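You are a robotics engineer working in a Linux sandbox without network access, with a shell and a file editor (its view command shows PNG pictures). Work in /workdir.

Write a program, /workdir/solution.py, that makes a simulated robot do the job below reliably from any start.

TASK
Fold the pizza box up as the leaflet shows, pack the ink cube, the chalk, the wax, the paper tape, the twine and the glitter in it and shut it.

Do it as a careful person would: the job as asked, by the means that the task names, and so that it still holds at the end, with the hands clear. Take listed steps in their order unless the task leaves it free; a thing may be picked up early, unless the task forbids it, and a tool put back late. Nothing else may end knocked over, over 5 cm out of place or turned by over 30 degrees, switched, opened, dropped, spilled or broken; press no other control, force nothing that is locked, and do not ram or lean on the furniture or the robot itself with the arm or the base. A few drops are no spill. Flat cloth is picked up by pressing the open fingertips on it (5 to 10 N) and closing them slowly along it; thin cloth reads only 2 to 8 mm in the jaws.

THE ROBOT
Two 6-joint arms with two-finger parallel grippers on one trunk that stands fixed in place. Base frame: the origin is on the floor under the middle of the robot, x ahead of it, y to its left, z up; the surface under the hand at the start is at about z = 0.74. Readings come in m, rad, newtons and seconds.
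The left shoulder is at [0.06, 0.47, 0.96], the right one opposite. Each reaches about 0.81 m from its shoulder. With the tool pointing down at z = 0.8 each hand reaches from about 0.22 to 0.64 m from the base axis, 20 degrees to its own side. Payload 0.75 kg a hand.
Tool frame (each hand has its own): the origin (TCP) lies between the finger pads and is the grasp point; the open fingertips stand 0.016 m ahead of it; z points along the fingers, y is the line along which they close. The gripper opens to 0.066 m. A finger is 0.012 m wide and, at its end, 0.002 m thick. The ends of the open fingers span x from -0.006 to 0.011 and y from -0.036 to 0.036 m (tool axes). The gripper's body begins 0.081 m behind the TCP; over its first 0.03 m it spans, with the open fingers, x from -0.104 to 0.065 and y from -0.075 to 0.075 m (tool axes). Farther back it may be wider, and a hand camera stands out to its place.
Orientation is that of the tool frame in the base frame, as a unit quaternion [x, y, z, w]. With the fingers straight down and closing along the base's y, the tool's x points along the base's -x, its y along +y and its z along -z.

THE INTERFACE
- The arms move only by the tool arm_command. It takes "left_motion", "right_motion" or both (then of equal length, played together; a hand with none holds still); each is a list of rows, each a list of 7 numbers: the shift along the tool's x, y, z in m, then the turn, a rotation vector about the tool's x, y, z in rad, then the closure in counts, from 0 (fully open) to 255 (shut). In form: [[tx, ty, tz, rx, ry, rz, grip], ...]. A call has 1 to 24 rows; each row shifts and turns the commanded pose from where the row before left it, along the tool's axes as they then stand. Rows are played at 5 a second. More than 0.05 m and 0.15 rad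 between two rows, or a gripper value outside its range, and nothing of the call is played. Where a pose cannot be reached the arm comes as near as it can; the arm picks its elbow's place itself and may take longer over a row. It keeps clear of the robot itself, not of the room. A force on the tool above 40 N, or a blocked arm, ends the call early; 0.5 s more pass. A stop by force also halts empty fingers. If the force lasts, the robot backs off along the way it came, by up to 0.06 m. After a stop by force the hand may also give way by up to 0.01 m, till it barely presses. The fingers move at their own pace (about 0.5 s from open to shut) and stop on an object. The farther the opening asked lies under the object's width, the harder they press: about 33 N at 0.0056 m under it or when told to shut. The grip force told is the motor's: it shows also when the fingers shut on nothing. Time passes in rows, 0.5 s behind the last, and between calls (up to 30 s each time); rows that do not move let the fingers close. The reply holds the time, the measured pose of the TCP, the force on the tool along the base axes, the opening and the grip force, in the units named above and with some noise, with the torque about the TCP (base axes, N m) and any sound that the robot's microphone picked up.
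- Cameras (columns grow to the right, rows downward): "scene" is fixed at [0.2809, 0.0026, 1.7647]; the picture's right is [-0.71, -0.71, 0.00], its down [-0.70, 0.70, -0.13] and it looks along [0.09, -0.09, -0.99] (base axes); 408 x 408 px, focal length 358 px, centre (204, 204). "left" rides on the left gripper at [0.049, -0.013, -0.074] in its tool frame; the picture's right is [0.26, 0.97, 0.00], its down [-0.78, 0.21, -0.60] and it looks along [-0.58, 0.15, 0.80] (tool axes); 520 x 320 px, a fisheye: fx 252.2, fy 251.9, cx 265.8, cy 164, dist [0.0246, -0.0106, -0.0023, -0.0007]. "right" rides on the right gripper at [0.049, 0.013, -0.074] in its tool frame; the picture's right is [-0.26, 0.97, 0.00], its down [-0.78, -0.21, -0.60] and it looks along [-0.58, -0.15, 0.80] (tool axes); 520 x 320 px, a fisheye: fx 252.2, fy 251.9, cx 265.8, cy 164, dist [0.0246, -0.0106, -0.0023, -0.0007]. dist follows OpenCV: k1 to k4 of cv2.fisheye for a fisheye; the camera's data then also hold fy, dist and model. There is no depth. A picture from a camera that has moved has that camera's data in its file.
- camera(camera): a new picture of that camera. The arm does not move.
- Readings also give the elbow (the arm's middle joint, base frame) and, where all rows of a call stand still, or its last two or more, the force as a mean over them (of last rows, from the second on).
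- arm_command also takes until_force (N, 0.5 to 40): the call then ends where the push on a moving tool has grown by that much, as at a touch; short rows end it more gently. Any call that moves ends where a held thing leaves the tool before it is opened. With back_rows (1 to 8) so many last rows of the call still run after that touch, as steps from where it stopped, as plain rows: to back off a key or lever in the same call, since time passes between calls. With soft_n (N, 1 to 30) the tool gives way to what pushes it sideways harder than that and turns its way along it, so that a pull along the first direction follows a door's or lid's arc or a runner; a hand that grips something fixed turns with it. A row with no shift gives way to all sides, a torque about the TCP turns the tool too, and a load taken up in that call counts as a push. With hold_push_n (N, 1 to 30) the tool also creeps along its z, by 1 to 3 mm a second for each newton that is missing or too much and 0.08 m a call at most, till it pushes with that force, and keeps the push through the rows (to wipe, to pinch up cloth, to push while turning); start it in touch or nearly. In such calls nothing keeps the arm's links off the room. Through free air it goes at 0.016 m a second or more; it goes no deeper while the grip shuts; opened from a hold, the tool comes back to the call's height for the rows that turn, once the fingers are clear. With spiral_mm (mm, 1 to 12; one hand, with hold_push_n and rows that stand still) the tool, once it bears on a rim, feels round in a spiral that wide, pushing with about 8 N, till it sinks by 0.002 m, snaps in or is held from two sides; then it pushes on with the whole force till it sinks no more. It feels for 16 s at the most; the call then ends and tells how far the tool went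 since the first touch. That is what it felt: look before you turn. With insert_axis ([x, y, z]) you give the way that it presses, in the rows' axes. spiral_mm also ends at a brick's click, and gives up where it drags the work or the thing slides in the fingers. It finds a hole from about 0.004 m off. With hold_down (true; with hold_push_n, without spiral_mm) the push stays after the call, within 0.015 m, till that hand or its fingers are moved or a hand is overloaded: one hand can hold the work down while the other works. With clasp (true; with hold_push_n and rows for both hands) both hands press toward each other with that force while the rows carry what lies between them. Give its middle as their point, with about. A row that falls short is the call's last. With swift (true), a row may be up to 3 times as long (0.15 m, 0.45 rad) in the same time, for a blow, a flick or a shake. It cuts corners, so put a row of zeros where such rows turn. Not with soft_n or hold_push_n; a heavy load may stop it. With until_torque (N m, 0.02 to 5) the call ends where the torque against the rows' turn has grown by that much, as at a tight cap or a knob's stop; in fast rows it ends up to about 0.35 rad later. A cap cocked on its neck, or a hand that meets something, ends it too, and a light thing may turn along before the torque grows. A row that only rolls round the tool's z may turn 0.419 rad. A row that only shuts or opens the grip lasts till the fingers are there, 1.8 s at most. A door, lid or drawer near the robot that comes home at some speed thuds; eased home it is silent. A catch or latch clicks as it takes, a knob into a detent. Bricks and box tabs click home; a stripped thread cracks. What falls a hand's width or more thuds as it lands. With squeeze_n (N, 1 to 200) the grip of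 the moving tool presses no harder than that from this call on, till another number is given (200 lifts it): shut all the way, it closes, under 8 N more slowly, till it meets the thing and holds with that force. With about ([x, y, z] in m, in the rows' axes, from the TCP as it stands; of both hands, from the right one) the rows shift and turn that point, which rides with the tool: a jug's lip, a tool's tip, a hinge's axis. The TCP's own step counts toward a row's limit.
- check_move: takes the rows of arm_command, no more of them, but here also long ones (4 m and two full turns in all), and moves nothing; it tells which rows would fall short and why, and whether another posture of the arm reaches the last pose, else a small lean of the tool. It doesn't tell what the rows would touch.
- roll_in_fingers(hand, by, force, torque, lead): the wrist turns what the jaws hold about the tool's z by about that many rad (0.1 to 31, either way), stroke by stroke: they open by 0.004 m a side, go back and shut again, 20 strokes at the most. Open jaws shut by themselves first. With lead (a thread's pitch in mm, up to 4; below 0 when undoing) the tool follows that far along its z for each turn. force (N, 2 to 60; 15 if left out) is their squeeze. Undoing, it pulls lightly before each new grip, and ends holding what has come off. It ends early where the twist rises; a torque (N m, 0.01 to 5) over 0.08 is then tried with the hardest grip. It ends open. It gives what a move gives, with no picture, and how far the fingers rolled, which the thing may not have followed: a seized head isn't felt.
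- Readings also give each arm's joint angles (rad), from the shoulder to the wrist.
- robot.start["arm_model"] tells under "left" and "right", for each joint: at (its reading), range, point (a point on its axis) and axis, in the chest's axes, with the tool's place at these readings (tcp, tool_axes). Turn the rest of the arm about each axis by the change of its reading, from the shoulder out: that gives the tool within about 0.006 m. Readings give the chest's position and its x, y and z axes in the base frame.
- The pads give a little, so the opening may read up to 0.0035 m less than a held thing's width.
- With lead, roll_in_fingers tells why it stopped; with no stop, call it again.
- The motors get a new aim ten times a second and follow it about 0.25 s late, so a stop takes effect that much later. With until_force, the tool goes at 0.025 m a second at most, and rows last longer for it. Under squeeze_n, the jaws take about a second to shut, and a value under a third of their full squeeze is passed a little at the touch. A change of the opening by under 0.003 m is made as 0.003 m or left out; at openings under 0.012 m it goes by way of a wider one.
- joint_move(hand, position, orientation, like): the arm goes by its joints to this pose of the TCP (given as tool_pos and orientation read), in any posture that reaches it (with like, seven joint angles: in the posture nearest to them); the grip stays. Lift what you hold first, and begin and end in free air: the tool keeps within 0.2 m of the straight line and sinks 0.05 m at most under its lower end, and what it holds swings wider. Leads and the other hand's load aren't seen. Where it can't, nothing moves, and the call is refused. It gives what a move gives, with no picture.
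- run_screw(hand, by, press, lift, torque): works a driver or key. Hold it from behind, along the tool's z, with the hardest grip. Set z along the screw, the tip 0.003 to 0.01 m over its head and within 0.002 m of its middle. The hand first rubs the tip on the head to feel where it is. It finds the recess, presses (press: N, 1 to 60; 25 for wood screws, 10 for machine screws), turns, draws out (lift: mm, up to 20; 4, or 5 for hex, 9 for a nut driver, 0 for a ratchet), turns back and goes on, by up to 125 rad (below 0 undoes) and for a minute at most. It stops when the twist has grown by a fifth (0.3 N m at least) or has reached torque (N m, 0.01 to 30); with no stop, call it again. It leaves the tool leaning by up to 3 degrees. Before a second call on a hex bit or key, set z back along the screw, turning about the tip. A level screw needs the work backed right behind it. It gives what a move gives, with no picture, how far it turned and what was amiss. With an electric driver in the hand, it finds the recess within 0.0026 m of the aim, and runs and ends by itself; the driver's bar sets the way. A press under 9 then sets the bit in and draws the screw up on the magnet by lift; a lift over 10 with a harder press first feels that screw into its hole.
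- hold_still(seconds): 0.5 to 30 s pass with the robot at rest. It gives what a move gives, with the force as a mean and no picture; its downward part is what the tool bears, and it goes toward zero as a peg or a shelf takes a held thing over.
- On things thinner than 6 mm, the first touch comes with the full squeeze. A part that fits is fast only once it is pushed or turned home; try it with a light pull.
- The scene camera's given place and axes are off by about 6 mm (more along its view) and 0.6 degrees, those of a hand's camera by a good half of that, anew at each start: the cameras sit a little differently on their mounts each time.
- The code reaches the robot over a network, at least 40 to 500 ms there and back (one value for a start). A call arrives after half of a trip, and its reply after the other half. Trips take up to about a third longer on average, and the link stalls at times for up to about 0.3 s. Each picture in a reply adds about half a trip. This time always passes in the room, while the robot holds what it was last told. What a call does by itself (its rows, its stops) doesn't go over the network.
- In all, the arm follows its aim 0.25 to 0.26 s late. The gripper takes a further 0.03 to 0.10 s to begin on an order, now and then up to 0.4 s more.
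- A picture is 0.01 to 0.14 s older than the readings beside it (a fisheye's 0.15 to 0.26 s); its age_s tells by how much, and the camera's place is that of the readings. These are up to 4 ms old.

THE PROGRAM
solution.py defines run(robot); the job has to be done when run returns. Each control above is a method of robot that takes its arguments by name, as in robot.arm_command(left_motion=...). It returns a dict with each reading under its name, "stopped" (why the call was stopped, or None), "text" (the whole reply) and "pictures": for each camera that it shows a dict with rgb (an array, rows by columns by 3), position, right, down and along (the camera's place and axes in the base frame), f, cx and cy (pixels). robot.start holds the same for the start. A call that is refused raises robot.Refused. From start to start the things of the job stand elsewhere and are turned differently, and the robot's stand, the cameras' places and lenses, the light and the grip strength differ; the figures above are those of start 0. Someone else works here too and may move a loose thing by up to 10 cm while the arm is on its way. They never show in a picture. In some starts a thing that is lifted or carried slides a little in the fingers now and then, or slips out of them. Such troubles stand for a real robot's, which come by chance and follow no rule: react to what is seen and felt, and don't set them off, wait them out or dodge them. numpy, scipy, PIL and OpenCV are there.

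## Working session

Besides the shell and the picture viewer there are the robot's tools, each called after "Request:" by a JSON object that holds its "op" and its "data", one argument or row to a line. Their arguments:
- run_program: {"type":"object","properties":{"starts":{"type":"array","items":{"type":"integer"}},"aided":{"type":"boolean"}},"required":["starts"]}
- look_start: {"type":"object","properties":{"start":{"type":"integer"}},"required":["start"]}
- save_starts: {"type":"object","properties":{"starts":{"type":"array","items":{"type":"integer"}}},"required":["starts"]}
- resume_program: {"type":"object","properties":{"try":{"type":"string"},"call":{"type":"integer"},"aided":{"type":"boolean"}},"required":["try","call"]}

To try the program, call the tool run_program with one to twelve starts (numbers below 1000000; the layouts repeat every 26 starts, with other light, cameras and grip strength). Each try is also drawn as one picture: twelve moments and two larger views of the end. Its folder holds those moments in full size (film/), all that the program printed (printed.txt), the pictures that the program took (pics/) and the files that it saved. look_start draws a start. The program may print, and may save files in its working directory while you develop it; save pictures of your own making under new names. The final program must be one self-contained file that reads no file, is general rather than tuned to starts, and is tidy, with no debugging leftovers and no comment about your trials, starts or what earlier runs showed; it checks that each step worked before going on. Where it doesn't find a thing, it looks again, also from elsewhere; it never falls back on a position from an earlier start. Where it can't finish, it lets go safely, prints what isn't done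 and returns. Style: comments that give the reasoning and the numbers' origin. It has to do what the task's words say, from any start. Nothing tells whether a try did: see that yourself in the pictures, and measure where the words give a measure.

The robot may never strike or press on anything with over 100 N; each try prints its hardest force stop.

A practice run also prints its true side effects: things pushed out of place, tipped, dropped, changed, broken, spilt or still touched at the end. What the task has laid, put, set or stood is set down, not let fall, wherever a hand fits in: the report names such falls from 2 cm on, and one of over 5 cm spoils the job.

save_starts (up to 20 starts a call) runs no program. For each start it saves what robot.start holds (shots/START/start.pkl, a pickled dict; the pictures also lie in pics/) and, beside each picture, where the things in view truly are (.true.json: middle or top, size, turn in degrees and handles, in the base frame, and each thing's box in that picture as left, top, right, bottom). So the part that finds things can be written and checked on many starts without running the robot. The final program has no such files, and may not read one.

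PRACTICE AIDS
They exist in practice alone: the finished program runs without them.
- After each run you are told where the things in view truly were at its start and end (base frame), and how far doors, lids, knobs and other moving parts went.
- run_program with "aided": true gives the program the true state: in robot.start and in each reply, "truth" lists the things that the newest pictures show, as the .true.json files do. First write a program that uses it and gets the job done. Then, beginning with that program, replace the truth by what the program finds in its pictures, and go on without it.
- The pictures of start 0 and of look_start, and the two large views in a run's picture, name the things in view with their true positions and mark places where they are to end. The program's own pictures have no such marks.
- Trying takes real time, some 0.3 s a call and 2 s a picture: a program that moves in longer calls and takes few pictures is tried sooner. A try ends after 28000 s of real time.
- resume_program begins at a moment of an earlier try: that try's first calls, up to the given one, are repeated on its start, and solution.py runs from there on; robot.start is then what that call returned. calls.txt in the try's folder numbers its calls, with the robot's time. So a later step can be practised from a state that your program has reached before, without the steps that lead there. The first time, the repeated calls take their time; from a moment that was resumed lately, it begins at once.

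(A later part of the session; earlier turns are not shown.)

Request:
{"op": "run_program", "data": {
  "starts": [95,91,89,94,98,99,100,101,102,103,104,105],
  "aided": true
}}

```text
start 95: the program ran to its end; ended at 1164 s after 482 calls; force stops 0; side effects: none; picture: runs/125_start95/film.png
truly, at the start (base frame, m): pizza box middle [0.351, 0.067, 0.742], turned -80.0 degrees; ink cube middle [0.368, 0.248, 0.758], turned -71.0 degrees; pizza box inside top [0.353, 0.067, 0.743], turned -80.0 degrees; chalk middle [0.437, 0.278, 0.757], turned -66.0 degrees; wax middle [0.505, 0.308, 0.757], turned -61.0 degrees; paper tape middle [0.411, -0.283, 0.757], turned -58.0 degrees; twine middle [0.471, -0.237, 0.757], turned -53.0 degrees; glitter middle [0.53, -0.192, 0.757], turned -48.0 degrees; pizza box left side middle [0.332, 0.172, 0.742], turned to -0.0 degrees (shut 90.0, open 0.0); pizza box left back ear middle [0.419, 0.187, 0.742], turned to 0.0 degrees (shut 90.0, open 0.0); first narrow board middle [0.437, 0.278, 0.744], turned -67.0 degrees; pizza box left front ear middle [0.244, 0.156, 0.741], turned to 0.0 degrees (shut 90.0, open 0.0); pizza box back wall middle [0.438, 0.083, 0.742], turned to -0.0 degrees (shut 90.0, open 0.0); pizza box left lid wing middle [0.506, 0.193, 0.741], turned to 0.0 degrees (shut 90.0, open 0.0); pizza box right side middle [0.369, -0.037, 0.742], turned to -0.0 degrees (shut 90.0, open 0.0); pizza box right front ear middle [0.281, -0.053, 0.742], turned to -0.0 degrees (shut 90.0, open 0.0)
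truly, at the end (base frame, m): pizza box middle [0.282, 0.026, 0.742], turned -88.0 degrees; ink cube middle [0.367, 0.248, 0.757], turned -71.0 degrees; pizza box inside top [0.284, 0.026, 0.743], turned -88.0 degrees; chalk middle [0.436, 0.278, 0.757], turned -66.0 degrees; wax middle [0.504, 0.308, 0.757], turned -61.0 degrees; paper tape middle [0.411, -0.283, 0.757], turned -58.0 degrees; twine middle [0.471, -0.237, 0.757], turned -53.0 degrees; glitter middle [0.53, -0.192, 0.757], turned -48.0 degrees; first narrow board middle [0.437, 0.277, 0.744], turned -66.0 degrees; second narrow board middle [0.471, -0.237, 0.744], turned -53.0 degrees; pizza box left side middle [0.279, 0.113, 0.761], turned to 89.0 degrees (shut 90.0, open 0.0)
truly, parts that move: pizza box left side turns from 90 (shut) to 0 (open) degrees: -0 at the start, -0 to 152.1 on the way, 89 at the end; pizza box left back ear turns from 90 (shut) to 0 (open) degrees: 0 at the start, -50.1 to 150 on the way, 83.7 at the end; pizza box left front ear turns from 90 (shut) to 0 (open) degrees: 0 at the start, -50.1 to 150.9 on the way, 89.5 at the end; pizza box back wall turns from 90 (shut) to 0 (open) degrees: -0 at the start, -0.3 to 0.3 on the way, -0 at the end; pizza box left lid wing turns from 90 (shut) to 0 (open) degrees: 0 at the start, 0 to 93.1 on the way, 59.2 at the end; pizza box right side turns from 90 (shut) to 0 (open) degrees: -0 at the start, -0 to 147.3 on the way, 89 at the end; pizza box right front ear turns from 90 (shut) to 0 (open) degrees: -0 at the start, -30.7 to 151.5 on the way, 89.5 at the end; pizza box right back ear turns from 90 (shut) to 0 (open) degrees: 0 at the start, -30.7 to 151.7 on the way, 84.8 at the end
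fold the left wing up: not as it should be yet
fold the left wing up: not as it should be yet
fold the left wing up: not as it should be yet
fold the left wing up: not as it should be yet
fold the left wing up: not as it should be yet
fold the left wing up: not as it should be yet
Not done: fold the left wing up; fold the right wing up; fold the lid's flap up; raise the back wall; make room for the lid; pack the ink cube; pack the chalk; pack the wax; pack the paper tape; pack the twine; pack the glitter; see that all is in the box; shut the lid

start 91: the program ran to its end; ended at 1484 s after 606 calls; force stops 1, the hardest at 40 N; side effects: none; picture: runs/125_start91/film.png
truly, at the start (base frame, m): pizza box middle [0.37, 0.01, 0.742], turned -56.0 degrees; ink cube middle [0.54, 0.382, 0.758], turned 137.0 degrees; pizza box inside top [0.371, 0.011, 0.743], turned -56.0 degrees; chalk middle [0.494, 0.323, 0.757], turned 142.0 degrees; wax middle [0.448, 0.264, 0.757], turned 147.0 degrees; paper tape middle [0.433, -0.171, 0.758], turned 171.0 degrees; twine middle [0.427, -0.246, 0.758], turned 176.0 degrees; glitter middle [0.421, -0.321, 0.758], turned -179.0 degrees; pizza box left back ear middle [0.383, 0.147, 0.742], turned to 0.0 degrees (shut 90.0, open 0.0); pizza box left lid wing middle [0.46, 0.188, 0.741], turned to -0.0 degrees (shut 90.0, open 0.0); pizza box right front ear middle [0.356, -0.128, 0.741], turned to 0.0 degrees (shut 90.0, open 0.0); pizza box left side middle [0.31, 0.097, 0.742], turned to 0.0 degrees (shut 90.0, open 0.0); pizza box front wall middle [0.297, -0.04, 0.741], turned to 0.0 degrees (shut 90.0, open 0.0); pizza box wall top middle [0.278, -0.053, 0.741], turned to 0.0 degrees (shut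 90.0, open 0.0); pizza box inner wall middle [0.259, -0.066, 0.741], turned to 0.0 degrees (shut 90.0, open 0.0); pizza box right side middle [0.43, -0.078, 0.741], turned to -0.0 degrees (shut 90.0, open 0.0)
truly, at the end (base frame, m): pizza box middle [0.333, -0.017, 0.741], turned -93.0 degrees; ink cube middle [0.313, 0.032, 0.752], turned 177.0 degrees; pizza box inside top [0.335, -0.018, 0.743], turned -93.0 degrees; wax middle [0.311, -0.019, 0.752], turned 177.0 degrees; paper tape middle [0.309, -0.066, 0.752], turned 179.0 degrees; twine middle [0.366, -0.068, 0.752], turned -174.0 degrees; glitter middle [0.367, -0.018, 0.752], turned 177.0 degrees; first narrow board middle [0.495, 0.322, 0.744], turned 143.0 degrees; second narrow board middle [0.434, -0.254, 0.744], turned 173.0 degrees; pizza box right side middle [0.329, -0.104, 0.761], turned to 89.7 degrees (shut 90.0, open 0.0)
truly, parts that move: pizza box left back ear turns from 90 (shut) to 0 (open) degrees: 0 at the start, -37.1 to 151.9 on the way, 89.4 at the end; pizza box left lid wing turns from 90 (shut) to 0 (open) degrees: -0 at the start, -0.3 to 164.1 on the way, 91.4 at the end; pizza box right front ear turns from 90 (shut) to 0 (open) degrees: 0 at the start, -47.8 to 150.1 on the way, 89.5 at the end; pizza box left side turns from 90 (shut) to 0 (open) degrees: 0 at the start, 0 to 148.7 on the way, 92 at the end; pizza box front wall turns from 90 (shut) to 0 (open) degrees: 0 at the start, -0.1 to 90.9 on the way, 89.2 at the end; pizza box wall top turns from 90 (shut) to 0 (open) degrees: 0 at the start, 0 to 98.4 on the way, 92 at the end; pizza box inner wall turns from 90 (shut) to 0 (open) degrees: 0 at the start, 0 to 117 on the way, 86.9 at the end; pizza box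 right side turns from 90 (shut) to 0 (open) degrees: -0 at the start, -0 to 151.5 on the way, 89.7 at the end
fold the left side up: stopped in row 16 (right hand): the force on the tool passed its limit at 40 N (the readings are from after the stop)
The box is folded, packed and shut.

start 89: the program ran to its end; ended at 1399 s after 568 calls; force stops 0; side effects: none; picture: runs/125_start89/film.png
truly, at the start (base frame, m): pizza box middle [0.342, 0.032, 0.742], turned -98.0 degrees; ink cube middle [0.548, 0.268, 0.757], turned 53.0 degrees; pizza box inside top [0.344, 0.032, 0.743], turned -98.0 degrees; chalk middle [0.484, 0.307, 0.757], turned 58.0 degrees; wax middle [0.42, 0.347, 0.757], turned 63.0 degrees; paper tape middle [0.398, -0.159, 0.758], turned -162.0 degrees; twine middle [0.428, -0.228, 0.758], turned -157.0 degrees; glitter middle [0.457, -0.297, 0.758], turned -152.0 degrees; first narrow board middle [0.484, 0.307, 0.744], turned 58.0 degrees; pizza box left side middle [0.357, 0.137, 0.742], turned to 0.0 degrees (shut 90.0, open 0.0); pizza box left back ear middle [0.444, 0.125, 0.741], turned to 0.0 degrees (shut 90.0, open 0.0); pizza box right side middle [0.327, -0.073, 0.742], turned to -0.0 degrees (shut 90.0, open 0.0); pizza box left front ear middle [0.267, 0.15, 0.742], turned to -0.0 degrees (shut 90.0, open 0.0); pizza box right back ear middle [0.415, -0.085, 0.741], turned to -0.0 degrees (shut 90.0, open 0.0); pizza box right front ear middle [0.238, -0.06, 0.742], turned to 0.0 degrees (shut 90.0, open 0.0); pizza box left lid wing middle [0.528, 0.104, 0.742], turned to 0.0 degrees (shut 90.0, open 0.0)
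truly, at the end (base frame, m): pizza box middle [0.319, -0.007, 0.741], turned -86.0 degrees; pizza box inside top [0.321, -0.007, 0.743], turned -86.0 degrees; first narrow board middle [0.484, 0.307, 0.744], turned 58.0 degrees; second narrow board middle [0.428, -0.228, 0.744], turned -157.0 degrees
truly, parts that move: pizza box left side turns from 90 (shut) to 0 (open) degrees: 0 at the start, 0 to 147.9 on the way, 89.7 at the end; pizza box left back ear turns from 90 (shut) to 0 (open) degrees: 0 at the start, -33.3 to 151.2 on the way, 86 at the end; pizza box right side turns from 90 (shut) to 0 (open) degrees: -0 at the start, -0 to 146.5 on the way, 89.7 at the end; pizza box left front ear turns from 90 (shut) to 0 (open) degrees: -0 at the start, -33.3 to 150.7 on the way, 89.5 at the end; pizza box right back ear turns from 90 (shut) to 0 (open) degrees: -0 at the start, -27.9 to 151.4 on the way, 89.3 at the end; pizza box right front ear turns from 90 (shut) to 0 (open) degrees: 0 at the start, -27.9 to 151 on the way, 89.5 at the end; pizza box left lid wing turns from 90 (shut) to 0 (open) degrees: 0 at the start, 0 to 167.2 on the way, 91.5 at the end; pizza box back wall turns from 90 (shut) to 0 (open) degrees: 0 at the start, -0.3 to 90.6 on the way, 86.9 at the end
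The box is folded, packed and shut.

start 94: the program ran to its end; ended at 1349 s after 585 calls; force stops 0; side effects: none; picture: runs/125_start94/film.png
truly, at the start (base frame, m): pizza box middle [0.397, -0.113, 0.741], turned -122.0 degrees; ink cube middle [0.595, 0.163, 0.757], turned 91.0 degrees; pizza box inside top [0.398, -0.114, 0.743], turned -122.0 degrees; chalk middle [0.521, 0.156, 0.757], turned 96.0 degrees; wax middle [0.446, 0.148, 0.757], turned 101.0 degrees; paper tape middle [0.315, -0.325, 0.757], turned -149.0 degrees; twine middle [0.358, -0.386, 0.757], turned -144.0 degrees; glitter middle [0.402, -0.447, 0.757], turned -139.0 degrees; second narrow board middle [0.358, -0.386, 0.744], turned -144.0 degrees; pizza box right back ear middle [0.415, -0.249, 0.741], turned to 0.0 degrees (shut 90.0, open 0.0); pizza box right lid wing middle [0.493, -0.288, 0.741], turned to 0.0 degrees (shut 90.0, open 0.0); pizza box left front ear middle [0.377, 0.025, 0.741], turned to 0.0 degrees (shut 90.0, open 0.0); pizza box right side middle [0.34, -0.203, 0.741], turned to 0.0 degrees (shut 90.0, open 0.0); pizza box wall top middle [0.302, -0.053, 0.741], turned to -0.0 degrees (shut 90.0, open 0.0); pizza box inner wall middle [0.283, -0.041, 0.741], turned to 0.0 degrees (shut 90.0, open 0.0); pizza box front wall middle [0.321, -0.065, 0.741], turned to -0.0 degrees (shut 90.0, open 0.0)
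truly, at the end (base frame, m): pizza box middle [0.293, 0.003, 0.741], turned -106.0 degrees; ink cube middle [0.342, 0.041, 0.752], turned 88.0 degrees; pizza box inside top [0.295, 0.002, 0.743], turned -106.0 degrees; chalk middle [0.284, 0.059, 0.752], turned 73.0 degrees; wax middle [0.27, 0.006, 0.752], turned 74.0 degrees; paper tape middle [0.258, -0.038, 0.752], turned -136.0 degrees; twine middle [0.313, -0.054, 0.752], turned -130.0 degrees; glitter middle [0.328, -0.006, 0.752], turned -126.0 degrees; second narrow board middle [0.358, -0.386, 0.744], turned -144.0 degrees
truly, parts that move: pizza box right back ear turns from 90 (shut) to 0 (open) degrees: 0 at the start, -27.3 to 151.6 on the way, 89.3 at the end; pizza box right lid wing turns from 90 (shut) to 0 (open) degrees: 0 at the start, 0 to 163.2 on the way, 90.5 at the end; pizza box left front ear turns from 90 (shut) to 0 (open) degrees: 0 at the start, -28.7 to 151.3 on the way, 89.5 at the end; pizza box right side turns from 90 (shut) to 0 (open) degrees: 0 at the start, 0 to 145.8 on the way, 89 at the end; pizza box wall top turns from 90 (shut) to 0 (open) degrees: -0 at the start, -0.1 to 91.2 on the way, 90.6 at the end; pizza box inner wall turns from 90 (shut) to 0 (open) degrees: 0 at the start, -0.1 to 111.5 on the way, 88.3 at the end; pizza box front wall turns from 90 (shut) to 0 (open) degrees: -0 at the start, -0 to 91 on the way, 89.2 at the end; pizza box back wall turns from 90 (shut) to 0 (open) degrees: -0 at the start, -0.7 to 90.6 on the way, 87 at the end
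The box is folded, packed and shut.

start 98: the program ran to its end; ended at 1405 s after 600 calls; force stops 0; side effects: none; picture: runs/125_start98/film.png
truly, at the start (base frame, m): pizza box middle [0.306, 0.015, 0.741], turned -93.0 degrees; ink cube middle [0.481, 0.205, 0.757], turned 25.0 degrees; pizza box inside top [0.308, 0.015, 0.743], turned -93.0 degrees; chalk middle [0.443, 0.27, 0.757], turned 30.0 degrees; wax middle [0.405, 0.334, 0.757], turned 35.0 degrees; paper tape middle [0.529, -0.205, 0.757], turned 158.0 degrees; twine middle [0.507, -0.277, 0.757], turned 163.0 degrees; glitter middle [0.485, -0.349, 0.757], turned 168.0 degrees; pizza box left side middle [0.311, 0.121, 0.741], turned to 0.0 degrees (shut 90.0, open 0.0); pizza box right side middle [0.301, -0.091, 0.741], turned to 0.0 degrees (shut 90.0, open 0.0); pizza box left back ear middle [0.399, 0.117, 0.741], turned to 0.0 degrees (shut 90.0, open 0.0); pizza box right back ear middle [0.389, -0.095, 0.741], turned to 0.0 degrees (shut 90.0, open 0.0); pizza box left front ear middle [0.221, 0.125, 0.741], turned to 0.0 degrees (shut 90.0, open 0.0); pizza box right front ear middle [0.212, -0.087, 0.741], turned to 0.0 degrees (shut 90.0, open 0.0); pizza box back wall middle [0.395, 0.011, 0.741], turned to -0.0 degrees (shut 90.0, open 0.0); pizza box left lid wing middle [0.485, 0.104, 0.741], turned to 0.0 degrees (shut 90.0, open 0.0)
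truly, at the end (base frame, m): pizza box middle [0.327, 0.003, 0.741], turned -88.0 degrees; pizza box inside top [0.329, 0.003, 0.743], turned -88.0 degrees; first narrow board middle [0.443, 0.27, 0.744], turned 30.0 degrees; second narrow board middle [0.507, -0.277, 0.744], turned 163.0 degrees; yellow gift box middle [0.57, 0.768, 0.774], turned -81.0 degrees
truly, parts that move: pizza box left side turns from 90 (shut) to 0 (open) degrees: 0 at the start, 0 to 146.9 on the way, 89.7 at the end; pizza box right side turns from 90 (shut) to 0 (open) degrees: 0 at the start, 0 to 146.8 on the way, 89.7 at the end; pizza box left back ear turns from 90 (shut) to 0 (open) degrees: 0 at the start, -28.9 to 151.7 on the way, 85.1 at the end; pizza box right back ear turns from 90 (shut) to 0 (open) degrees: 0 at the start, -28.6 to 151.2 on the way, 89.3 at the end; pizza box left front ear turns from 90 (shut) to 0 (open) degrees: 0 at the start, -29 to 151.7 on the way, 89.5 at the end; pizza box right front ear turns from 90 (shut) to 0 (open) degrees: 0 at the start, -28.6 to 150.7 on the way, 89.5 at the end; pizza box back wall turns from 90 (shut) to 0 (open) degrees: -0 at the start, -0.5 to 90.6 on the way, 86.9 at the end; pizza box left lid wing turns from 90 (shut) to 0 (open) degrees: 0 at the start, 0 to 166.7 on the way, 90.3 at the end
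The box is folded, packed and shut.

start 99: the program ran to its end; ended at 1447 s after 623 calls; force stops 0; side effects: none; picture: runs/125_start99/film.png
truly, at the start (base frame, m): pizza box middle [0.372, -0.04, 0.741], turned -109.0 degrees; ink cube middle [0.46, 0.345, 0.757], turned 161.0 degrees; pizza box inside top [0.374, -0.041, 0.743], turned -109.0 degrees; chalk middle [0.442, 0.272, 0.757], turned 166.0 degrees; wax middle [0.424, 0.2, 0.757], turned 171.0 degrees; paper tape middle [0.355, -0.229, 0.757], turned -124.0 degrees; twine middle [0.421, -0.265, 0.757], turned -119.0 degrees; glitter middle [0.486, -0.302, 0.757], turned -114.0 degrees; pizza box right side middle [0.337, -0.14, 0.741], turned to 0.0 degrees (shut 90.0, open 0.0); pizza box left front ear middle [0.322, 0.09, 0.741], turned to 0.0 degrees (shut 90.0, open 0.0); pizza box right front ear middle [0.252, -0.11, 0.741], turned to 0.0 degrees (shut 90.0, open 0.0); pizza box right back ear middle [0.42, -0.169, 0.741], turned to 0.0 degrees (shut 90.0, open 0.0); pizza box inner wall middle [0.245, 0.005, 0.741], turned to 0.0 degrees (shut 90.0, open 0.0); pizza box wall top middle [0.267, -0.003, 0.741], turned to -0.0 degrees (shut 90.0, open 0.0); pizza box front wall middle [0.288, -0.01, 0.741], turned to -0.0 degrees (shut 90.0, open 0.0); second narrow board middle [0.421, -0.265, 0.744], turned -119.0 degrees
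truly, at the end (base frame, m): pizza box middle [0.308, -0.005, 0.741], turned -90.0 degrees; ink cube middle [0.287, 0.044, 0.752], turned -180.0 degrees; pizza box inside top [0.309, -0.005, 0.743], turned -90.0 degrees; wax middle [0.283, -0.006, 0.752], turned 180.0 degrees; paper tape middle [0.282, -0.053, 0.752], turned -109.0 degrees; twine middle [0.342, -0.057, 0.752], turned -106.0 degrees; glitter middle [0.342, -0.003, 0.752], turned -115.0 degrees; first narrow board middle [0.442, 0.272, 0.744], turned 166.0 degrees; second narrow board middle [0.421, -0.265, 0.744], turned -119.0 degrees
truly, parts that move: pizza box right side turns from 90 (shut) to 0 (open) degrees: 0 at the start, 0 to 149.2 on the way, 89.7 at the end; pizza box left front ear turns from 90 (shut) to 0 (open) degrees: 0 at the start, -25.6 to 151.4 on the way, 89.5 at the end; pizza box right front ear turns from 90 (shut) to 0 (open) degrees: 0 at the start, -39 to 150.1 on the way, 89.5 at the end; pizza box right back ear turns from 90 (shut) to 0 (open) degrees: 0 at the start, -38.9 to 151.2 on the way, 84.8 at the end; pizza box inner wall turns from 90 (shut) to 0 (open) degrees: 0 at the start, -0.3 to 119.5 on the way, 93.2 at the end; pizza box wall top turns from 90 (shut) to 0 (open) degrees: -0 at the start, -0 to 87.3 on the way, 85.7 at the end; pizza box front wall turns from 90 (shut) to 0 (open) degrees: -0 at the start, -0 to 92.4 on the way, 89.2 at the end; pizza box back wall turns from 90 (shut) to 0 (open) degrees: -0 at the start, -0.2 to 90.6 on the way, 86.9 at the end
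fold the left wing up: its edge slipped off the finger
The box is folded, packed and shut.

start 100: the program ran to its end; ended at 1691 s after 626 calls; force stops 0; side effects: none; picture: runs/125_start100/film.png
truly, at the start (base frame, m): pizza box middle [0.342, 0.054, 0.741], turned -104.0 degrees; ink cube middle [0.278, 0.313, 0.757], turned -98.0 degrees; pizza box inside top [0.343, 0.053, 0.743], turned -104.0 degrees; chalk middle [0.353, 0.309, 0.757], turned -93.0 degrees; wax middle [0.428, 0.305, 0.757], turned -88.0 degrees; paper tape middle [0.491, -0.282, 0.757], turned 57.0 degrees; twine middle [0.425, -0.247, 0.757], turned 62.0 degrees; glitter middle [0.359, -0.211, 0.757], turned 67.0 degrees; pizza box left front ear middle [0.279, 0.178, 0.741], turned to 0.0 degrees (shut 90.0, open 0.0); pizza box left side middle [0.367, 0.157, 0.741], turned to 0.0 degrees (shut 90.0, open 0.0); pizza box front wall middle [0.255, 0.075, 0.741], turned to -0.0 degrees (shut 90.0, open 0.0); pizza box wall top middle [0.233, 0.08, 0.741], turned to -0.0 degrees (shut 90.0, open 0.0); pizza box inner wall middle [0.211, 0.086, 0.741], turned to 0.0 degrees (shut 90.0, open 0.0); pizza box left back ear middle [0.452, 0.136, 0.741], turned to 0.0 degrees (shut 90.0, open 0.0); pizza box back wall middle [0.428, 0.033, 0.741], turned to -0.0 degrees (shut 90.0, open 0.0); first narrow board middle [0.353, 0.309, 0.744], turned -93.0 degrees
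truly, at the end (base frame, m): pizza box middle [0.317, 0.011, 0.741], turned -85.0 degrees; ink cube middle [0.291, 0.056, 0.752], turned -85.0 degrees; pizza box inside top [0.319, 0.011, 0.743], turned -85.0 degrees; chalk middle [0.353, 0.309, 0.757], turned -93.0 degrees; wax middle [0.428, 0.305, 0.757], turned -88.0 degrees; paper tape middle [0.492, -0.283, 0.757], turned 57.0 degrees; twine middle [0.426, -0.247, 0.757], turned 62.0 degrees; glitter middle [0.361, -0.214, 0.757], turned 67.0 degrees; first narrow board middle [0.353, 0.309, 0.744], turned -93.0 degrees; second narrow board middle [0.426, -0.247, 0.744], turned 62.0 degrees
truly, parts that move: pizza box left front ear turns from 90 (shut) to 0 (open) degrees: 0 at the start, -1 to 150.9 on the way, 89.5 at the end; pizza box left side turns from 90 (shut) to 0 (open) degrees: 0 at the start, 0 to 134.2 on the way, 88.6 at the end; pizza box front wall turns from 90 (shut) to 0 (open) degrees: -0 at the start, -0 to 92.7 on the way, 89.2 at the end; pizza box wall top turns from 90 (shut) to 0 (open) degrees: -0 at the start, -0 to 88.1 on the way, 86.7 at the end; pizza box inner wall turns from 90 (shut) to 0 (open) degrees: 0 at the start, 0 to 121.3 on the way, 92.2 at the end; pizza box left back ear turns from 90 (shut) to 0 (open) degrees: 0 at the start, -1.4 to 150.9 on the way, 85.6 at the end; pizza box back wall turns from 90 (shut) to 0 (open) degrees: -0 at the start, -0.3 to 42.3 on the way, 41.9 at the end; pizza box right side turns from 90 (shut) to 0 (open) degrees: 0 at the start, 0 to 146.7 on the way, 88.7 at the end
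fold the lid's flap up: it does not give
pack the chalk: it is never where it was just seen
pack the chalk: it is no longer there
pack the chalk: it is never where it was just seen
pack the chalk: it is no longer there
pack the chalk: it is never where it was just seen
pack the chalk: the fingers did not get it
Not done: pack the chalk; pack the wax; pack the paper tape; pack the twine; pack the glitter; see that all is in the box; shut the lid

start 101: the program ran to its end; ended at 1435 s after 608 calls; force stops 0; side effects: none; picture: runs/125_start101/film.png
truly, at the start (base frame, m): pizza box middle [0.365, -0.168, 0.741], turned -73.0 degrees; ink cube middle [0.388, 0.154, 0.757], turned -88.0 degrees; pizza box inside top [0.367, -0.167, 0.743], turned -73.0 degrees; chalk middle [0.463, 0.163, 0.757], turned -83.0 degrees; wax middle [0.537, 0.172, 0.757], turned -78.0 degrees; paper tape middle [0.55, -0.351, 0.757], turned 100.0 degrees; twine middle [0.478, -0.371, 0.757], turned 105.0 degrees; glitter middle [0.406, -0.391, 0.757], turned 110.0 degrees; pizza box left back ear middle [0.417, -0.041, 0.741], turned to 0.0 degrees (shut 90.0, open 0.0); pizza box left side middle [0.333, -0.066, 0.741], turned to 0.0 degrees (shut 90.0, open 0.0); first narrow board middle [0.463, 0.163, 0.744], turned -83.0 degrees; second narrow board middle [0.478, -0.371, 0.744], turned 105.0 degrees; pizza box left lid wing middle [0.503, -0.024, 0.741], turned to 0.0 degrees (shut 90.0, open 0.0); pizza box right side middle [0.397, -0.269, 0.741], turned to 0.0 degrees (shut 90.0, open 0.0); pizza box left front ear middle [0.248, -0.094, 0.741], turned to 0.0 degrees (shut 90.0, open 0.0); pizza box right front ear middle [0.311, -0.296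, 0.741], turned to 0.0 degrees (shut 90.0, open 0.0)
truly, at the end (base frame, m): pizza box middle [0.309, -0.009, 0.741], turned -90.0 degrees; ink cube middle [0.286, 0.038, 0.752], turned -91.0 degrees; pizza box inside top [0.311, -0.009, 0.743], turned -90.0 degrees; chalk middle [0.289, -0.011, 0.752], turned -90.0 degrees; paper tape middle [0.288, -0.06, 0.752], turned 101.0 degrees; twine middle [0.346, -0.056, 0.752], turned 121.0 degrees; glitter middle [0.346, -0.008, 0.752], turned 111.0 degrees; second narrow board middle [0.478, -0.371, 0.744], turned 105.0 degrees; first narrow board middle [0.463, 0.163, 0.744], turned -83.0 degrees; pizza box right side middle [0.309, -0.095, 0.761], turned to 89.7 degrees (shut 90.0, open 0.0)
truly, parts that move: pizza box left back ear turns from 90 (shut) to 0 (open) degrees: 0 at the start, -32.1 to 151.5 on the way, 89.3 at the end; pizza box left side turns from 90 (shut) to 0 (open) degrees: 0 at the start, 0 to 147.6 on the way, 90.1 at the end; pizza box left lid wing turns from 90 (shut) to 0 (open) degrees: 0 at the start, 0 to 172 on the way, 90.9 at the end; pizza box right side turns from 90 (shut) to 0 (open) degrees: 0 at the start, 0 to 146 on the way, 89.7 at the end; pizza box left front ear turns from 90 (shut) to 0 (open) degrees: 0 at the start, -32.1 to 150.7 on the way, 89.5 at the end; pizza box right front ear turns from 90 (shut) to 0 (open) degrees: 0 at the start, -27.7 to 151.7 on the way, 89.5 at the end; pizza box right back ear turns from 90 (shut) to 0 (open) degrees: 0 at the start, -27.7 to 150.9 on the way, 84.8 at the end; pizza box right lid wing turns from 90 (shut) to 0 (open) degrees: 0 at the start, 0 to 165.8 on the way, 92.9 at the end
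pack the chalk: it is no longer there
The box is folded, packed and shut.

start 102: the program ran to its end; ended at 1370 s after 613 calls; force stops 0; side effects: none; picture: runs/125_start102/film.png
truly, at the start (base frame, m): pizza box middle [0.344, -0.001, 0.741], turned -80.0 degrees; ink cube middle [0.311, 0.259, 0.757], turned -112.0 degrees; pizza box inside top [0.345, -0.001, 0.743], turned -80.0 degrees; chalk middle [0.383, 0.237, 0.757], turned -107.0 degrees; wax middle [0.455, 0.216, 0.757], turned -102.0 degrees; paper tape middle [0.379, -0.249, 0.757], turned -112.0 degrees; twine middle [0.45, -0.271, 0.757], turned -107.0 degrees; glitter middle [0.522, -0.292, 0.757], turned -102.0 degrees; pizza box right side middle [0.362, -0.106, 0.741], turned to 0.0 degrees (shut 90.0, open 0.0); pizza box right front ear middle [0.274, -0.121, 0.741], turned to 0.0 degrees (shut 90.0, open 0.0); pizza box right back ear middle [0.449, -0.09, 0.741], turned to 0.0 degrees (shut 90.0, open 0.0); pizza box front wall middle [0.256, -0.017, 0.741], turned to -0.0 degrees (shut 90.0, open 0.0); pizza box wall top middle [0.234, -0.021, 0.741], turned to -0.0 degrees (shut 90.0, open 0.0); pizza box inner wall middle [0.212, -0.025, 0.741], turned to 0.0 degrees (shut 90.0, open 0.0); second narrow board middle [0.45, -0.271, 0.744], turned -107.0 degrees; pizza box back wall middle [0.431, 0.015, 0.741], turned to -0.0 degrees (shut 90.0, open 0.0)
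truly, at the end (base frame, m): pizza box middle [0.299, -0.006, 0.741], turned -93.0 degrees; pizza box inside top [0.301, -0.006, 0.743], turned -93.0 degrees; first narrow board middle [0.382, 0.238, 0.744], turned -107.0 degrees; second narrow board middle [0.45, -0.271, 0.744], turned -107.0 degrees; yellow gift box middle [0.57, 0.768, 0.774], turned -81.0 degrees
truly, parts that move: pizza box right side turns from 90 (shut) to 0 (open) degrees: 0 at the start, 0 to 147.4 on the way, 89.3 at the end; pizza box right front ear turns from 90 (shut) to 0 (open) degrees: 0 at the start, -31.1 to 151.4 on the way, 89.5 at the end; pizza box right back ear turns from 90 (shut) to 0 (open) degrees: 0 at the start, -31 to 152.1 on the way, 89.5 at the end; pizza box front wall turns from 90 (shut) to 0 (open) degrees: -0 at the start, -0.1 to 91.3 on the way, 89.2 at the end; pizza box wall top turns from 90 (shut) to 0 (open) degrees: -0 at the start, -0 to 90.1 on the way, 89.4 at the end; pizza box inner wall turns from 90 (shut) to 0 (open) degrees: 0 at the start, 0 to 111.9 on the way, 89.6 at the end; pizza box back wall turns from 90 (shut) to 0 (open) degrees: -0 at the start, -0.4 to 90.6 on the way, 87.3 at the end; pizza box left side turns from 90 (shut) to 0 (open) degrees: 0 at the start, 0 to 151.9 on the way, 89.7 at the end
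fold the left wing up: not as it should be yet
The box is folded, packed and shut.

start 103: the program ran to its end; ended at 1558 s after 694 calls; force stops 0; side effects: none; picture: runs/125_start103/film.png
truly, at the start (base frame, m): pizza box middle [0.349, -0.035, 0.741], turned -75.0 degrees; ink cube middle [0.396, 0.194, 0.757], turned 9.0 degrees; pizza box inside top [0.351, -0.035, 0.743], turned -75.0 degrees; chalk middle [0.378, 0.266, 0.757], turned 14.0 degrees; wax middle [0.36, 0.339, 0.757], turned 19.0 degrees; paper tape middle [0.456, -0.362, 0.757], turned -35.0 degrees; twine middle [0.493, -0.297, 0.757], turned -30.0 degrees; glitter middle [0.531, -0.232, 0.757], turned -25.0 degrees; pizza box left side middle [0.322, 0.068, 0.741], turned to 0.0 degrees (shut 90.0, open 0.0); pizza box left back ear middle [0.408, 0.09, 0.741], turned to 0.0 degrees (shut 90.0, open 0.0); first narrow board middle [0.378, 0.266, 0.744], turned 14.0 degrees; pizza box left front ear middle [0.236, 0.045, 0.741], turned to 0.0 degrees (shut 90.0, open 0.0); pizza box right front ear middle [0.289, -0.16, 0.741], turned to 0.0 degrees (shut 90.0, open 0.0); pizza box wall top middle [0.241, -0.063, 0.741], turned to -0.0 degrees (shut 90.0, open 0.0); pizza box front wall middle [0.263, -0.057, 0.741], turned to -0.0 degrees (shut 90.0, open 0.0); pizza box inner wall middle [0.22, -0.069, 0.741], turned to 0.0 degrees (shut 90.0, open 0.0)
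truly, at the end (base frame, m): pizza box middle [0.341, 0.011, 0.741], turned -86.0 degrees; pizza box inside top [0.343, 0.011, 0.743], turned -86.0 degrees; first narrow board middle [0.378, 0.266, 0.744], turned 14.0 degrees; second narrow board middle [0.493, -0.297, 0.744], turned -30.0 degrees
truly, parts that move: pizza box left side turns from 90 (shut) to 0 (open) degrees: 0 at the start, 0 to 153.4 on the way, 89.7 at the end; pizza box left back ear turns from 90 (shut) to 0 (open) degrees: 0 at the start, -54.6 to 150.9 on the way, 89.3 at the end; pizza box left front ear turns from 90 (shut) to 0 (open) degrees: 0 at the start, -54.6 to 150.8 on the way, 89.5 at the end; pizza box right front ear turns from 90 (shut) to 0 (open) degrees: 0 at the start, -28.5 to 149.8 on the way, 89.5 at the end; pizza box wall top turns from 90 (shut) to 0 (open) degrees: -0 at the start, -0.6 to 98.1 on the way, 93.1 at the end; pizza box front wall turns from 90 (shut) to 0 (open) degrees: -0 at the start, -0.1 to 91.1 on the way, 89.2 at the end; pizza box inner wall turns from 90 (shut) to 0 (open) degrees: 0 at the start, -0.6 to 110.6 on the way, 85.8 at the end; pizza box right side turns from 90 (shut) to 0 (open) degrees: 0 at the start, 0 to 146.8 on the way, 89.6 at the end
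raise the front wall: not as it should be yet
raise the front wall: not as it should be yet
pack the ink cube: it is no longer there
The box is folded, packed and shut.

start 104: the program ran to its end; ended at 1443 s after 563 calls; force stops 0; side effects: none; picture: runs/125_start104/film.png
truly, at the start (base frame, m): pizza box middle [0.36, -0.014, 0.741], turned -94.0 degrees; ink cube middle [0.562, 0.249, 0.757], turned 103.0 degrees; pizza box inside top [0.361, -0.014, 0.743], turned -94.0 degrees; chalk middle [0.491, 0.226, 0.757], turned 108.0 degrees; wax middle [0.42, 0.203, 0.757], turned 113.0 degrees; paper tape middle [0.436, -0.245, 0.757], turned 116.0 degrees; twine middle [0.372, -0.283, 0.757], turned 121.0 degrees; glitter middle [0.307, -0.321, 0.757], turned 126.0 degrees; second narrow board middle [0.372, -0.283, 0.744], turned 121.0 degrees; pizza box right side middle [0.353, -0.12, 0.741], turned to 0.0 degrees (shut 90.0, open 0.0); pizza box left front ear middle [0.277, 0.097, 0.741], turned to 0.0 degrees (shut 90.0, open 0.0); pizza box right back ear middle [0.441, -0.125, 0.741], turned to 0.0 degrees (shut 90.0, open 0.0); pizza box left side middle [0.366, 0.092, 0.741], turned to 0.0 degrees (shut 90.0, open 0.0); pizza box front wall middle [0.271, -0.008, 0.741], turned to -0.0 degrees (shut 90.0, open 0.0); pizza box wall top middle [0.248, -0.007, 0.741], turned to -0.0 degrees (shut 90.0, open 0.0); pizza box right front ear middle [0.263, -0.114, 0.741], turned to 0.0 degrees (shut 90.0, open 0.0)
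truly, at the end (base frame, m): pizza box middle [0.295, 0.0, 0.741], turned -105.0 degrees; ink cube middle [0.289, 0.057, 0.752], turned 77.0 degrees; pizza box inside top [0.297, 0.0, 0.743], turned -105.0 degrees; chalk middle [0.335, 0.041, 0.752], turned 165.0 degrees; wax middle [0.331, -0.006, 0.752], turned 76.0 degrees; paper tape middle [0.263, -0.043, 0.752], turned 130.0 degrees; twine middle [0.317, -0.055, 0.752], turned 120.0 degrees; glitter middle [0.27, 0.007, 0.752], turned 126.0 degrees; second narrow board middle [0.372, -0.283, 0.744], turned 121.0 degrees; first narrow board middle [0.491, 0.226, 0.744], turned 108.0 degrees
truly, parts that move: pizza box right side turns from 90 (shut) to 0 (open) degrees: 0 at the start, 0 to 147 on the way, 89.7 at the end; pizza box left front ear turns from 90 (shut) to 0 (open) degrees: 0 at the start, -25.7 to 150.6 on the way, 89.5 at the end; pizza box right back ear turns from 90 (shut) to 0 (open) degrees: 0 at the start, -29.4 to 150.8 on the way, 89.3 at the end; pizza box left side turns from 90 (shut) to 0 (open) degrees: 0 at the start, 0 to 145.3 on the way, 89.7 at the end; pizza box front wall turns from 90 (shut) to 0 (open) degrees: -0 at the start, -0 to 91.3 on the way, 89.2 at the end; pizza box wall top turns from 90 (shut) to 0 (open) degrees: -0 at the start, -0 to 97.4 on the way, 91.3 at the end; pizza box right front ear turns from 90 (shut) to 0 (open) degrees: 0 at the start, -29.5 to 151 on the way, 89.5 at the end; pizza box right lid wing turns from 90 (shut) to 0 (open) degrees: 0 at the start, 0 to 167.9 on the way, 90.2 at the end
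The box is folded, packed and shut.

start 105: the program ran to its end; ended at 1350 s after 595 calls; force stops 0; side effects: none; picture: runs/125_start105/film.png
truly, at the start (base frame, m): pizza box middle [0.375, 0.051, 0.741], turned -72.0 degrees; ink cube middle [0.593, 0.293, 0.757], turned 79.0 degrees; pizza box inside top [0.377, 0.051, 0.743], turned -72.0 degrees; chalk middle [0.518, 0.301, 0.757], turned 84.0 degrees; wax middle [0.443, 0.309, 0.757], turned 89.0 degrees; paper tape middle [0.57, -0.145, 0.757], turned 166.0 degrees; twine middle [0.558, -0.219, 0.757], turned 171.0 degrees; glitter middle [0.546, -0.293, 0.757], turned 176.0 degrees; pizza box left back ear middle [0.426, 0.179, 0.741], turned to 0.0 degrees (shut 90.0, open 0.0); pizza box left side middle [0.342, 0.152, 0.741], turned to 0.0 degrees (shut 90.0, open 0.0); pizza box left lid wing middle [0.511, 0.198, 0.741], turned to 0.0 degrees (shut 90.0, open 0.0); pizza box back wall middle [0.46, 0.079, 0.741], turned to -0.0 degrees (shut 90.0, open 0.0); first narrow board middle [0.518, 0.301, 0.744], turned 84.0 degrees; pizza box lid middle [0.539, 0.105, 0.741], turned to 0.0 degrees (shut 90.0, open 0.0); pizza box left front ear middle [0.257, 0.123, 0.741], turned to 0.0 degrees (shut 90.0, open 0.0); pizza box lid flap middle [0.614, 0.13, 0.741], turned to 0.0 degrees (shut 90.0, open 0.0)
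truly, at the end (base frame, m): pizza box middle [0.324, -0.001, 0.741], turned -83.0 degrees; pizza box inside top [0.326, 0.0, 0.743], turned -83.0 degrees; first narrow board middle [0.519, 0.301, 0.744], turned 84.0 degrees; second narrow board middle [0.556, -0.221, 0.744], turned 171.0 degrees
truly, parts that move: pizza box left back ear turns from 90 (shut) to 0 (open) degrees: 0 at the start, -30.4 to 151.4 on the way, 85.3 at the end; pizza box left side turns from 90 (shut) to 0 (open) degrees: 0 at the start, 0 to 147.2 on the way, 88.4 at the end; pizza box left lid wing turns from 90 (shut) to 0 (open) degrees: 0 at the start, 0 to 167.4 on the way, 90.7 at the end; pizza box back wall turns from 90 (shut) to 0 (open) degrees: -0 at the start, -0.3 to 90.6 on the way, 87 at the end; pizza box lid turns from 90 (shut) to 0 (open) degrees: 0 at the start, -0.5 to 96 on the way, 96 at the end; pizza box left front ear turns from 90 (shut) to 0 (open) degrees: 0 at the start, -30.5 to 151.4 on the way, 89.5 at the end; pizza box lid flap turns from 90 (shut) to 0 (open) degrees: 0 at the start, 0 to 115.1 on the way, 83.4 at the end; pizza box right front ear turns from 90 (shut) to 0 (open) degrees: 0 at the start, -24.5 to 152.3 on the way, 89.5 at the end
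The box is folded, packed and shut.
```

```bash
cd /workdir; awk '/== .*left wing/{p=1} p' runs/125_start95/log.txt | cut -c1-260 | head -48; echo ...; grep -E "plan wing|PRINT" runs/125_start95/log.txt | cut -c1-200
```

```text
== [281] t=659 cpu=112 fold the left wing up
[281] slide [405.  -1.  18.] by [-120.   30.  -16.] bow 0
      [286] travel l [-0. 86. 80.] lag [-0. -1.  4.] F [ 2. -2.  5.] o 66 | front=89 top=91 inner=88 s+=89 fe+=90 be+=84 be-=85 [-2.2 -3.   0.1]
[288] look l  True 0.97 err [-2.8 -3.   0.2] front=89/89 top=91/89 inner=88/89 s+=89/89 fe+=90/89 be+=84/84 be-=85/85 0.3s
      [289] slide l [-1. 87. 29.] lag [-1. -0.  4.] F [ 1. -1.  4.] o 30 | front=89 top=91 inner=88 s+=89 fe+=90 be+=84 be-=85 [-2.8 -3.   0.2]
      [290] slide l [-1. 88. 26.] lag [-1.  1.  1.] F [ 5. -6.  6.] o 2 | front=89 top=91 inner=88 s+=89 fe+=90 be+=84 be-=85 [-1.8 -4.   0.2]
      [291] slide l [-81. 148.  28.] lag [-1. -1.  3.] F [  6. -10.  -6.] o 2 | front=89 top=91 inner=88 s+=89 fe+=90 be+=84 be-=85 [116.2 -31.   16.2]
      [292] slide l [-2. 85. 29.] lag [-2. -2.  3.] F [ 3. -7. -6.] o 30 | front=89 top=91 inner=88 s+=89 fe+=90 be+=84 be-=85 [-2.2 -1.   0.1]
      [293] slide l [-2. 86. 79.] lag [-2. -1.  4.] F [ 2.  1. -6.] o 66 | front=89 top=91 inner=88 s+=89 fe+=90 be+=84 be-=85 [-2.2 -1.   0.1]
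[294] look l  True 0.99 err [-3.1 -2.8  0. ] front=89/89 top=91/89 inner=88/89 s+=89/89 fe+=90/89 be+=84/84 be-=85/85 0.3s
[294] plan wing+ left 0.78 st=164 sw=0 flip=1 up= end=167 [284.  27.   2.] [array([164., -32.,   4.])] 6.3s
      [297] travel r [159. -71.  50.] lag [-2.  2.  1.] F [-7. -6.  4.] o 0 | be+=84 s-=89 be-=85 [-3.1 -2.8  0. ]
[298] look r  True 0.84 err [-3.6 -3.1 -0. ] be+=84/84 s-=89/89 be-=85/85 0.3s
      [299] hold r [163. -31.   4.] lag [-1.  2. -0.] F [-3. -2.  9.] o 0 | be+=84 s-=89 be-=85 [-3.6 -3.1 -0. ]
      [300] hold r [163. -31.   3.] lag [ 0. -0. -1.] F [ 6.  7. 21.] o 0 | be+=84 s-=89 be-=85 [-3.6 -3.1 -0. ]
      [301] travel l [162.  82.  48.] lag [-2. -2.  5.] F [-9.  9.  3.] o 66 | be+=84 be-=85 [-3.6 -3.1 -0. ]
[303] look l  True 0.88 err [-3.8 -3.1 -0. ] be+=84/84 be-=85/85 0.3s
      [304] catch_edge l [159.  80.   4.] lag [-5. -1.  1.] F [-10.  12.   5.] o 66 r [163. -31.   3.] lag [ 0. -0. -1.] F [ 4.  3. 24.] o 0 | be+=84 be-=85 [-2.8 -3.1 -0. ]
      [305] catch_edge l [159.  79.   4.] lag [-5. -2. -0.] F [ 4. 14. -9.] o 66 r [162. -31.   3.] lag [-1. -1. -1.] F [ 9. -3. 29.] o 0 | be+=84 be-=85 [-2.8 -2.1 -0. ]
      [306] lift_edge l [159.  78.   5.] lag [-5. -0. -0.] F [ 13.   8. -10.] o 66 r [162. -32.   3.] lag [-1. -1. -1.] F [ 9. -2. 29.] o 0 | be+=84 be-=85 [-2.8 -2.1 -0. ]
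      [307] lift_edge l [159.  78.   6.] lag [-5. -0.  0.] F [  6.  14. -10.] o 66 r [162. -32.   3.] lag [-1. -1. -1.] F [ 7. -6. 28.] o 0 | be+=84 w+=2 be-=85 [-2.8 -2.1 -0. ]
      [308] lift_edge l [159.  78.   6.] lag [-5. -0.  0.] F [  4.  14. -11.] o 66 r [162. -32.   3.] lag [-1. -1. -1.] F [ 4. -7. 28.] o 0 | be+=84 w+=4 be-=85 [-2.8 -2.1 -0. ]
      [309] lift_edge l [158.  78.   8.] lag [-5. -0.  1.] F [ -2.  20. -10.] o 66 r [162. -32.   3.] lag [-1. -2. -1.] F [ 8. -6. 28.] o 0 | s+=89 be+=84 w+=7 be-=85 [-2.8 -1.1 -0. ]
      [310] lift_edge l [159.  77.   8.] lag [-5. -0.  0.] F [ 3. 16. -9.] o 66 r [162. -32.   3.] lag [-1. -2. -1.] F [ 8. -6. 29.] o 0 | s+=89 be+=84 w+=8 be-=85 [-2.8 -1.1 -0. ]
      [311] lift_edge l [159.  77.   9.] lag [-5. -0.  1.] F [  6.  15. -10.] o 66 r [162. -33.   3.] lag [-1. -2. -1.] F [ 7. -6. 28.] o 0 | s+=89 be+=84 w+=9 be-=85 [-2.8 -1.1 -0. ]
      [312] lift_edge l [159.  77.  11.] lag [-5. -0.  2.] F [-1. 20. -8.] o 66 r [162. -33.   3.] lag [-1. -2. -2.] F [11. -5. 29.] o 0 | s+=89 be+=84 w+=12 be-=85 [-2.8 -1.1 -0. ]
      [313] lift_edge l [159.  76.  11.] lag [-5. -1.  1.] F [ 6. 12. -9.] o 66 r [162. -33.   3.] lag [-1. -2. -1.] F [ 4. -8. 28.] o 0 | s+=89 be+=84 w+=13 be-=85 [-2.8 -1.1 -0. ]
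      [314] lift_edge l [160.  76.  13.] lag [-4. -1.  2.] F [ 0. 18. -9.] o 66 r [162. -33.   3.] lag [-1. -2. -1.] F [ 5. -9. 30.] o 0 | s+=89 be+=84 w+=17 be-=85 [-2.8 -1.1 -0. ]
      [315] lift_edge l [160.  74.  17.] lag [-4. -2.  4.] F [-1. 18. -5.] o 66 r [162. -33.   3.] lag [-1. -3. -1.] F [ 8. -5. 27.] o 0 | s+=89 be+=84 w+=24 be-=85 [-2.8 -1.1 -0. ]
      [316] lift_edge l [164.  83.  14.] lag [ 1. -2.  4.] F [ 12. -10.  -6.] o 66 r [162. -33.   3.] lag [-1. -3. -1.] F [ 3.  1. 25.] o 0 | be+=84 w+=10 be-=85 [-2.8 -1.1 -0. ]
      [317] lift_edge l [164.  85.  49.] lag [0. 0. 5.] F [ 1. -0. -7.] o 66 | be+=84 w+=10 be-=85 [-2.8 -1.1 -0. ]
[317] lifted 23  be+=84 w+=10 be-=85
[318] look l  True 0.89 err [-3.4 -3.1 -0.5] be+=84/84 w+=10/8 be-=85/85 0.2s
      [319] stand_up l [164.  80.   9.] lag [ 0. -0.  5.] F [-10.  15.   4.] o 66 r [163. -30.   3.] lag [-1. -3. -1.] F [ 3. -1. 26.] o 0 | be+=84 w+=10 be-=85 [-3.4 -3.1 -0.5]
      [320] stand_up l [161.  66.  30.] lag [ -3. -10.   9.] F [15. -8. -6.] o 46 r [163. -30.   3.] lag [-1. -3. -1.] F [ 6. -2. 25.] o 0 | s+=89 be+=84 w+=80 be-=85 [-3.4 -3.1 -0.5]
      [321] bend_flap l [152.  43.  14.] lag [-12.  -9.  -1.] F [-10.  10.   3.] o 24 r [163. -30.   3.] lag [-1. -3. -1.] F [ 2. -2. 24.] o 0 | s+=89 be+=84 w+=51 be-=85 [-3.4 -3.1 -0.5]
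      [322] bend_flap l [154.  43.  12.] lag [-10.  -8.  -1.] F [-8.  8.  4.] o 24 r [163. -30.   3.] lag [-1. -3. -1.] F [-2. -4. 27.] o 0 | s+=89 be+=84 w+=51 be-=85 [-3.4 -3.1 -0.5]
      [324] bend_flap l [165.  77.  69.] lag [ 1. -0.  6.] F [-0. -0. -6.] o 24 r [163. -30.   3.] lag [-1. -3. -1.] F [-1. -1. 23.] o 0 | be+=84 w+=51 s-=89 be-=85 [-3.4 -3.1 -0.5]
      [325] bend_flap l [166.  77.  72.] lag [ 2. -1.  8.] F [ 9. -7. -5.] o 66 | be+=84 w+=51 s-=89 be-=85 [-3.4 -3.1 -0.5]
[326] look l ['wing+'] True 0.99 err [-4.  -1.8 -0.5] be+=84/84 w+=51/54 s-=89/89 be-=85/85 0.6s
PRINT fold the left wing up: not as it should be yet
[326] WITHDRAW 
      [327] withdraw l [168.  74.  78.] lag [ 1. -1.  7.] F [ 0. -0. -6.] o 66 | be+=84 w+=51 s-=89 be-=85 [-4.  -1.8 -0.5]
      [330] withdraw r [162. -33.   4.] lag [-2. -1.  1.] F [ 4.  5. -7.] o 0 | be+=84 w+=51 s-=89 be-=85 [-3.  -0.8 -0.5]
      [331] withdraw r [160. -44.  57.] lag [-2.  0. -1.] F [10. 10. -8.] o 0 | be+=84 w+=51 s-=89 be-=85 [-3.  -0.8 -0.5]
      [332] withdraw r [162. -44. 100.] lag [-1.  0.  0.] F [ 0.  1. -8.] o 0 | be+=84 w+=51 s-=89 be-=85 [-3.  -0.8 -0.5]
[335] survey [281.  24.   1.] 0.97 [-4.  -2.7 -0.6] boards 2 leaflet [[782.0, -262.0], [645.0, 187.0]] ink c:0.31/6 chalk:0.89/5 wax:0.81/5 paper:0.85/6 twine:0.81/8 glitt:0.95/5 8.8s
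      [336] travel l [149. 112.  93.] lag [-1. -1.  6.] F [-8.  8.  2.] o 66 | s+=89 be+=84 w+=51 be-=85 [-4.  -2.7 -0.6]
...
[294] plan wing+ left 0.78 st=164 sw=0 flip=1 up= end=167 [284.  27.   2.] [array([164., -32.,   4.])] 6.3s
PRINT fold the left wing up: not as it should be yet
[337] plan wing+ left 0.78 st=164 sw=0 flip=-1 up= end=167 [282.  25.   1.] [array([164., -32.,   5.])] 0.8s
PRINT fold the left wing up: not as it should be yet
[367] plan wing+ left 0.78 st=164 sw=-15 flip=1 up= end=167 [280.  23.   1.] [array([164., -32.,   5.])] 0.8s
PRINT fold the left wing up: not as it should be yet
[395] plan wing+ left 0.79 st=164 sw=-15 flip=-1 up= end=167 [280.  23.   1.] [array([164., -32.,   5.])] 0.8s
PRINT fold the left wing up: not as it should be yet
[426] plan wing+ left 0.79 st=184 sw=-30 flip=1 up= end=167 [279.  22.   1.] [array([184., -32.,   7.])] 0.5s
PRINT fold the left wing up: not as it should be yet
[454] plan wing+ left 1.11 st=184 sw=0 flip=-1 up= end=167 [279.  23.   1.] [array([184., -32.,   5.])] 1.0s
PRINT fold the left wing up: not as it should be yet
PRINT Not done: fold the left wing up; fold the right wing up; fold the lid's flap up; raise the back wall; make room for the lid; pack the ink cube; pack the chalk; pack the wax; pack the paper tape;
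```

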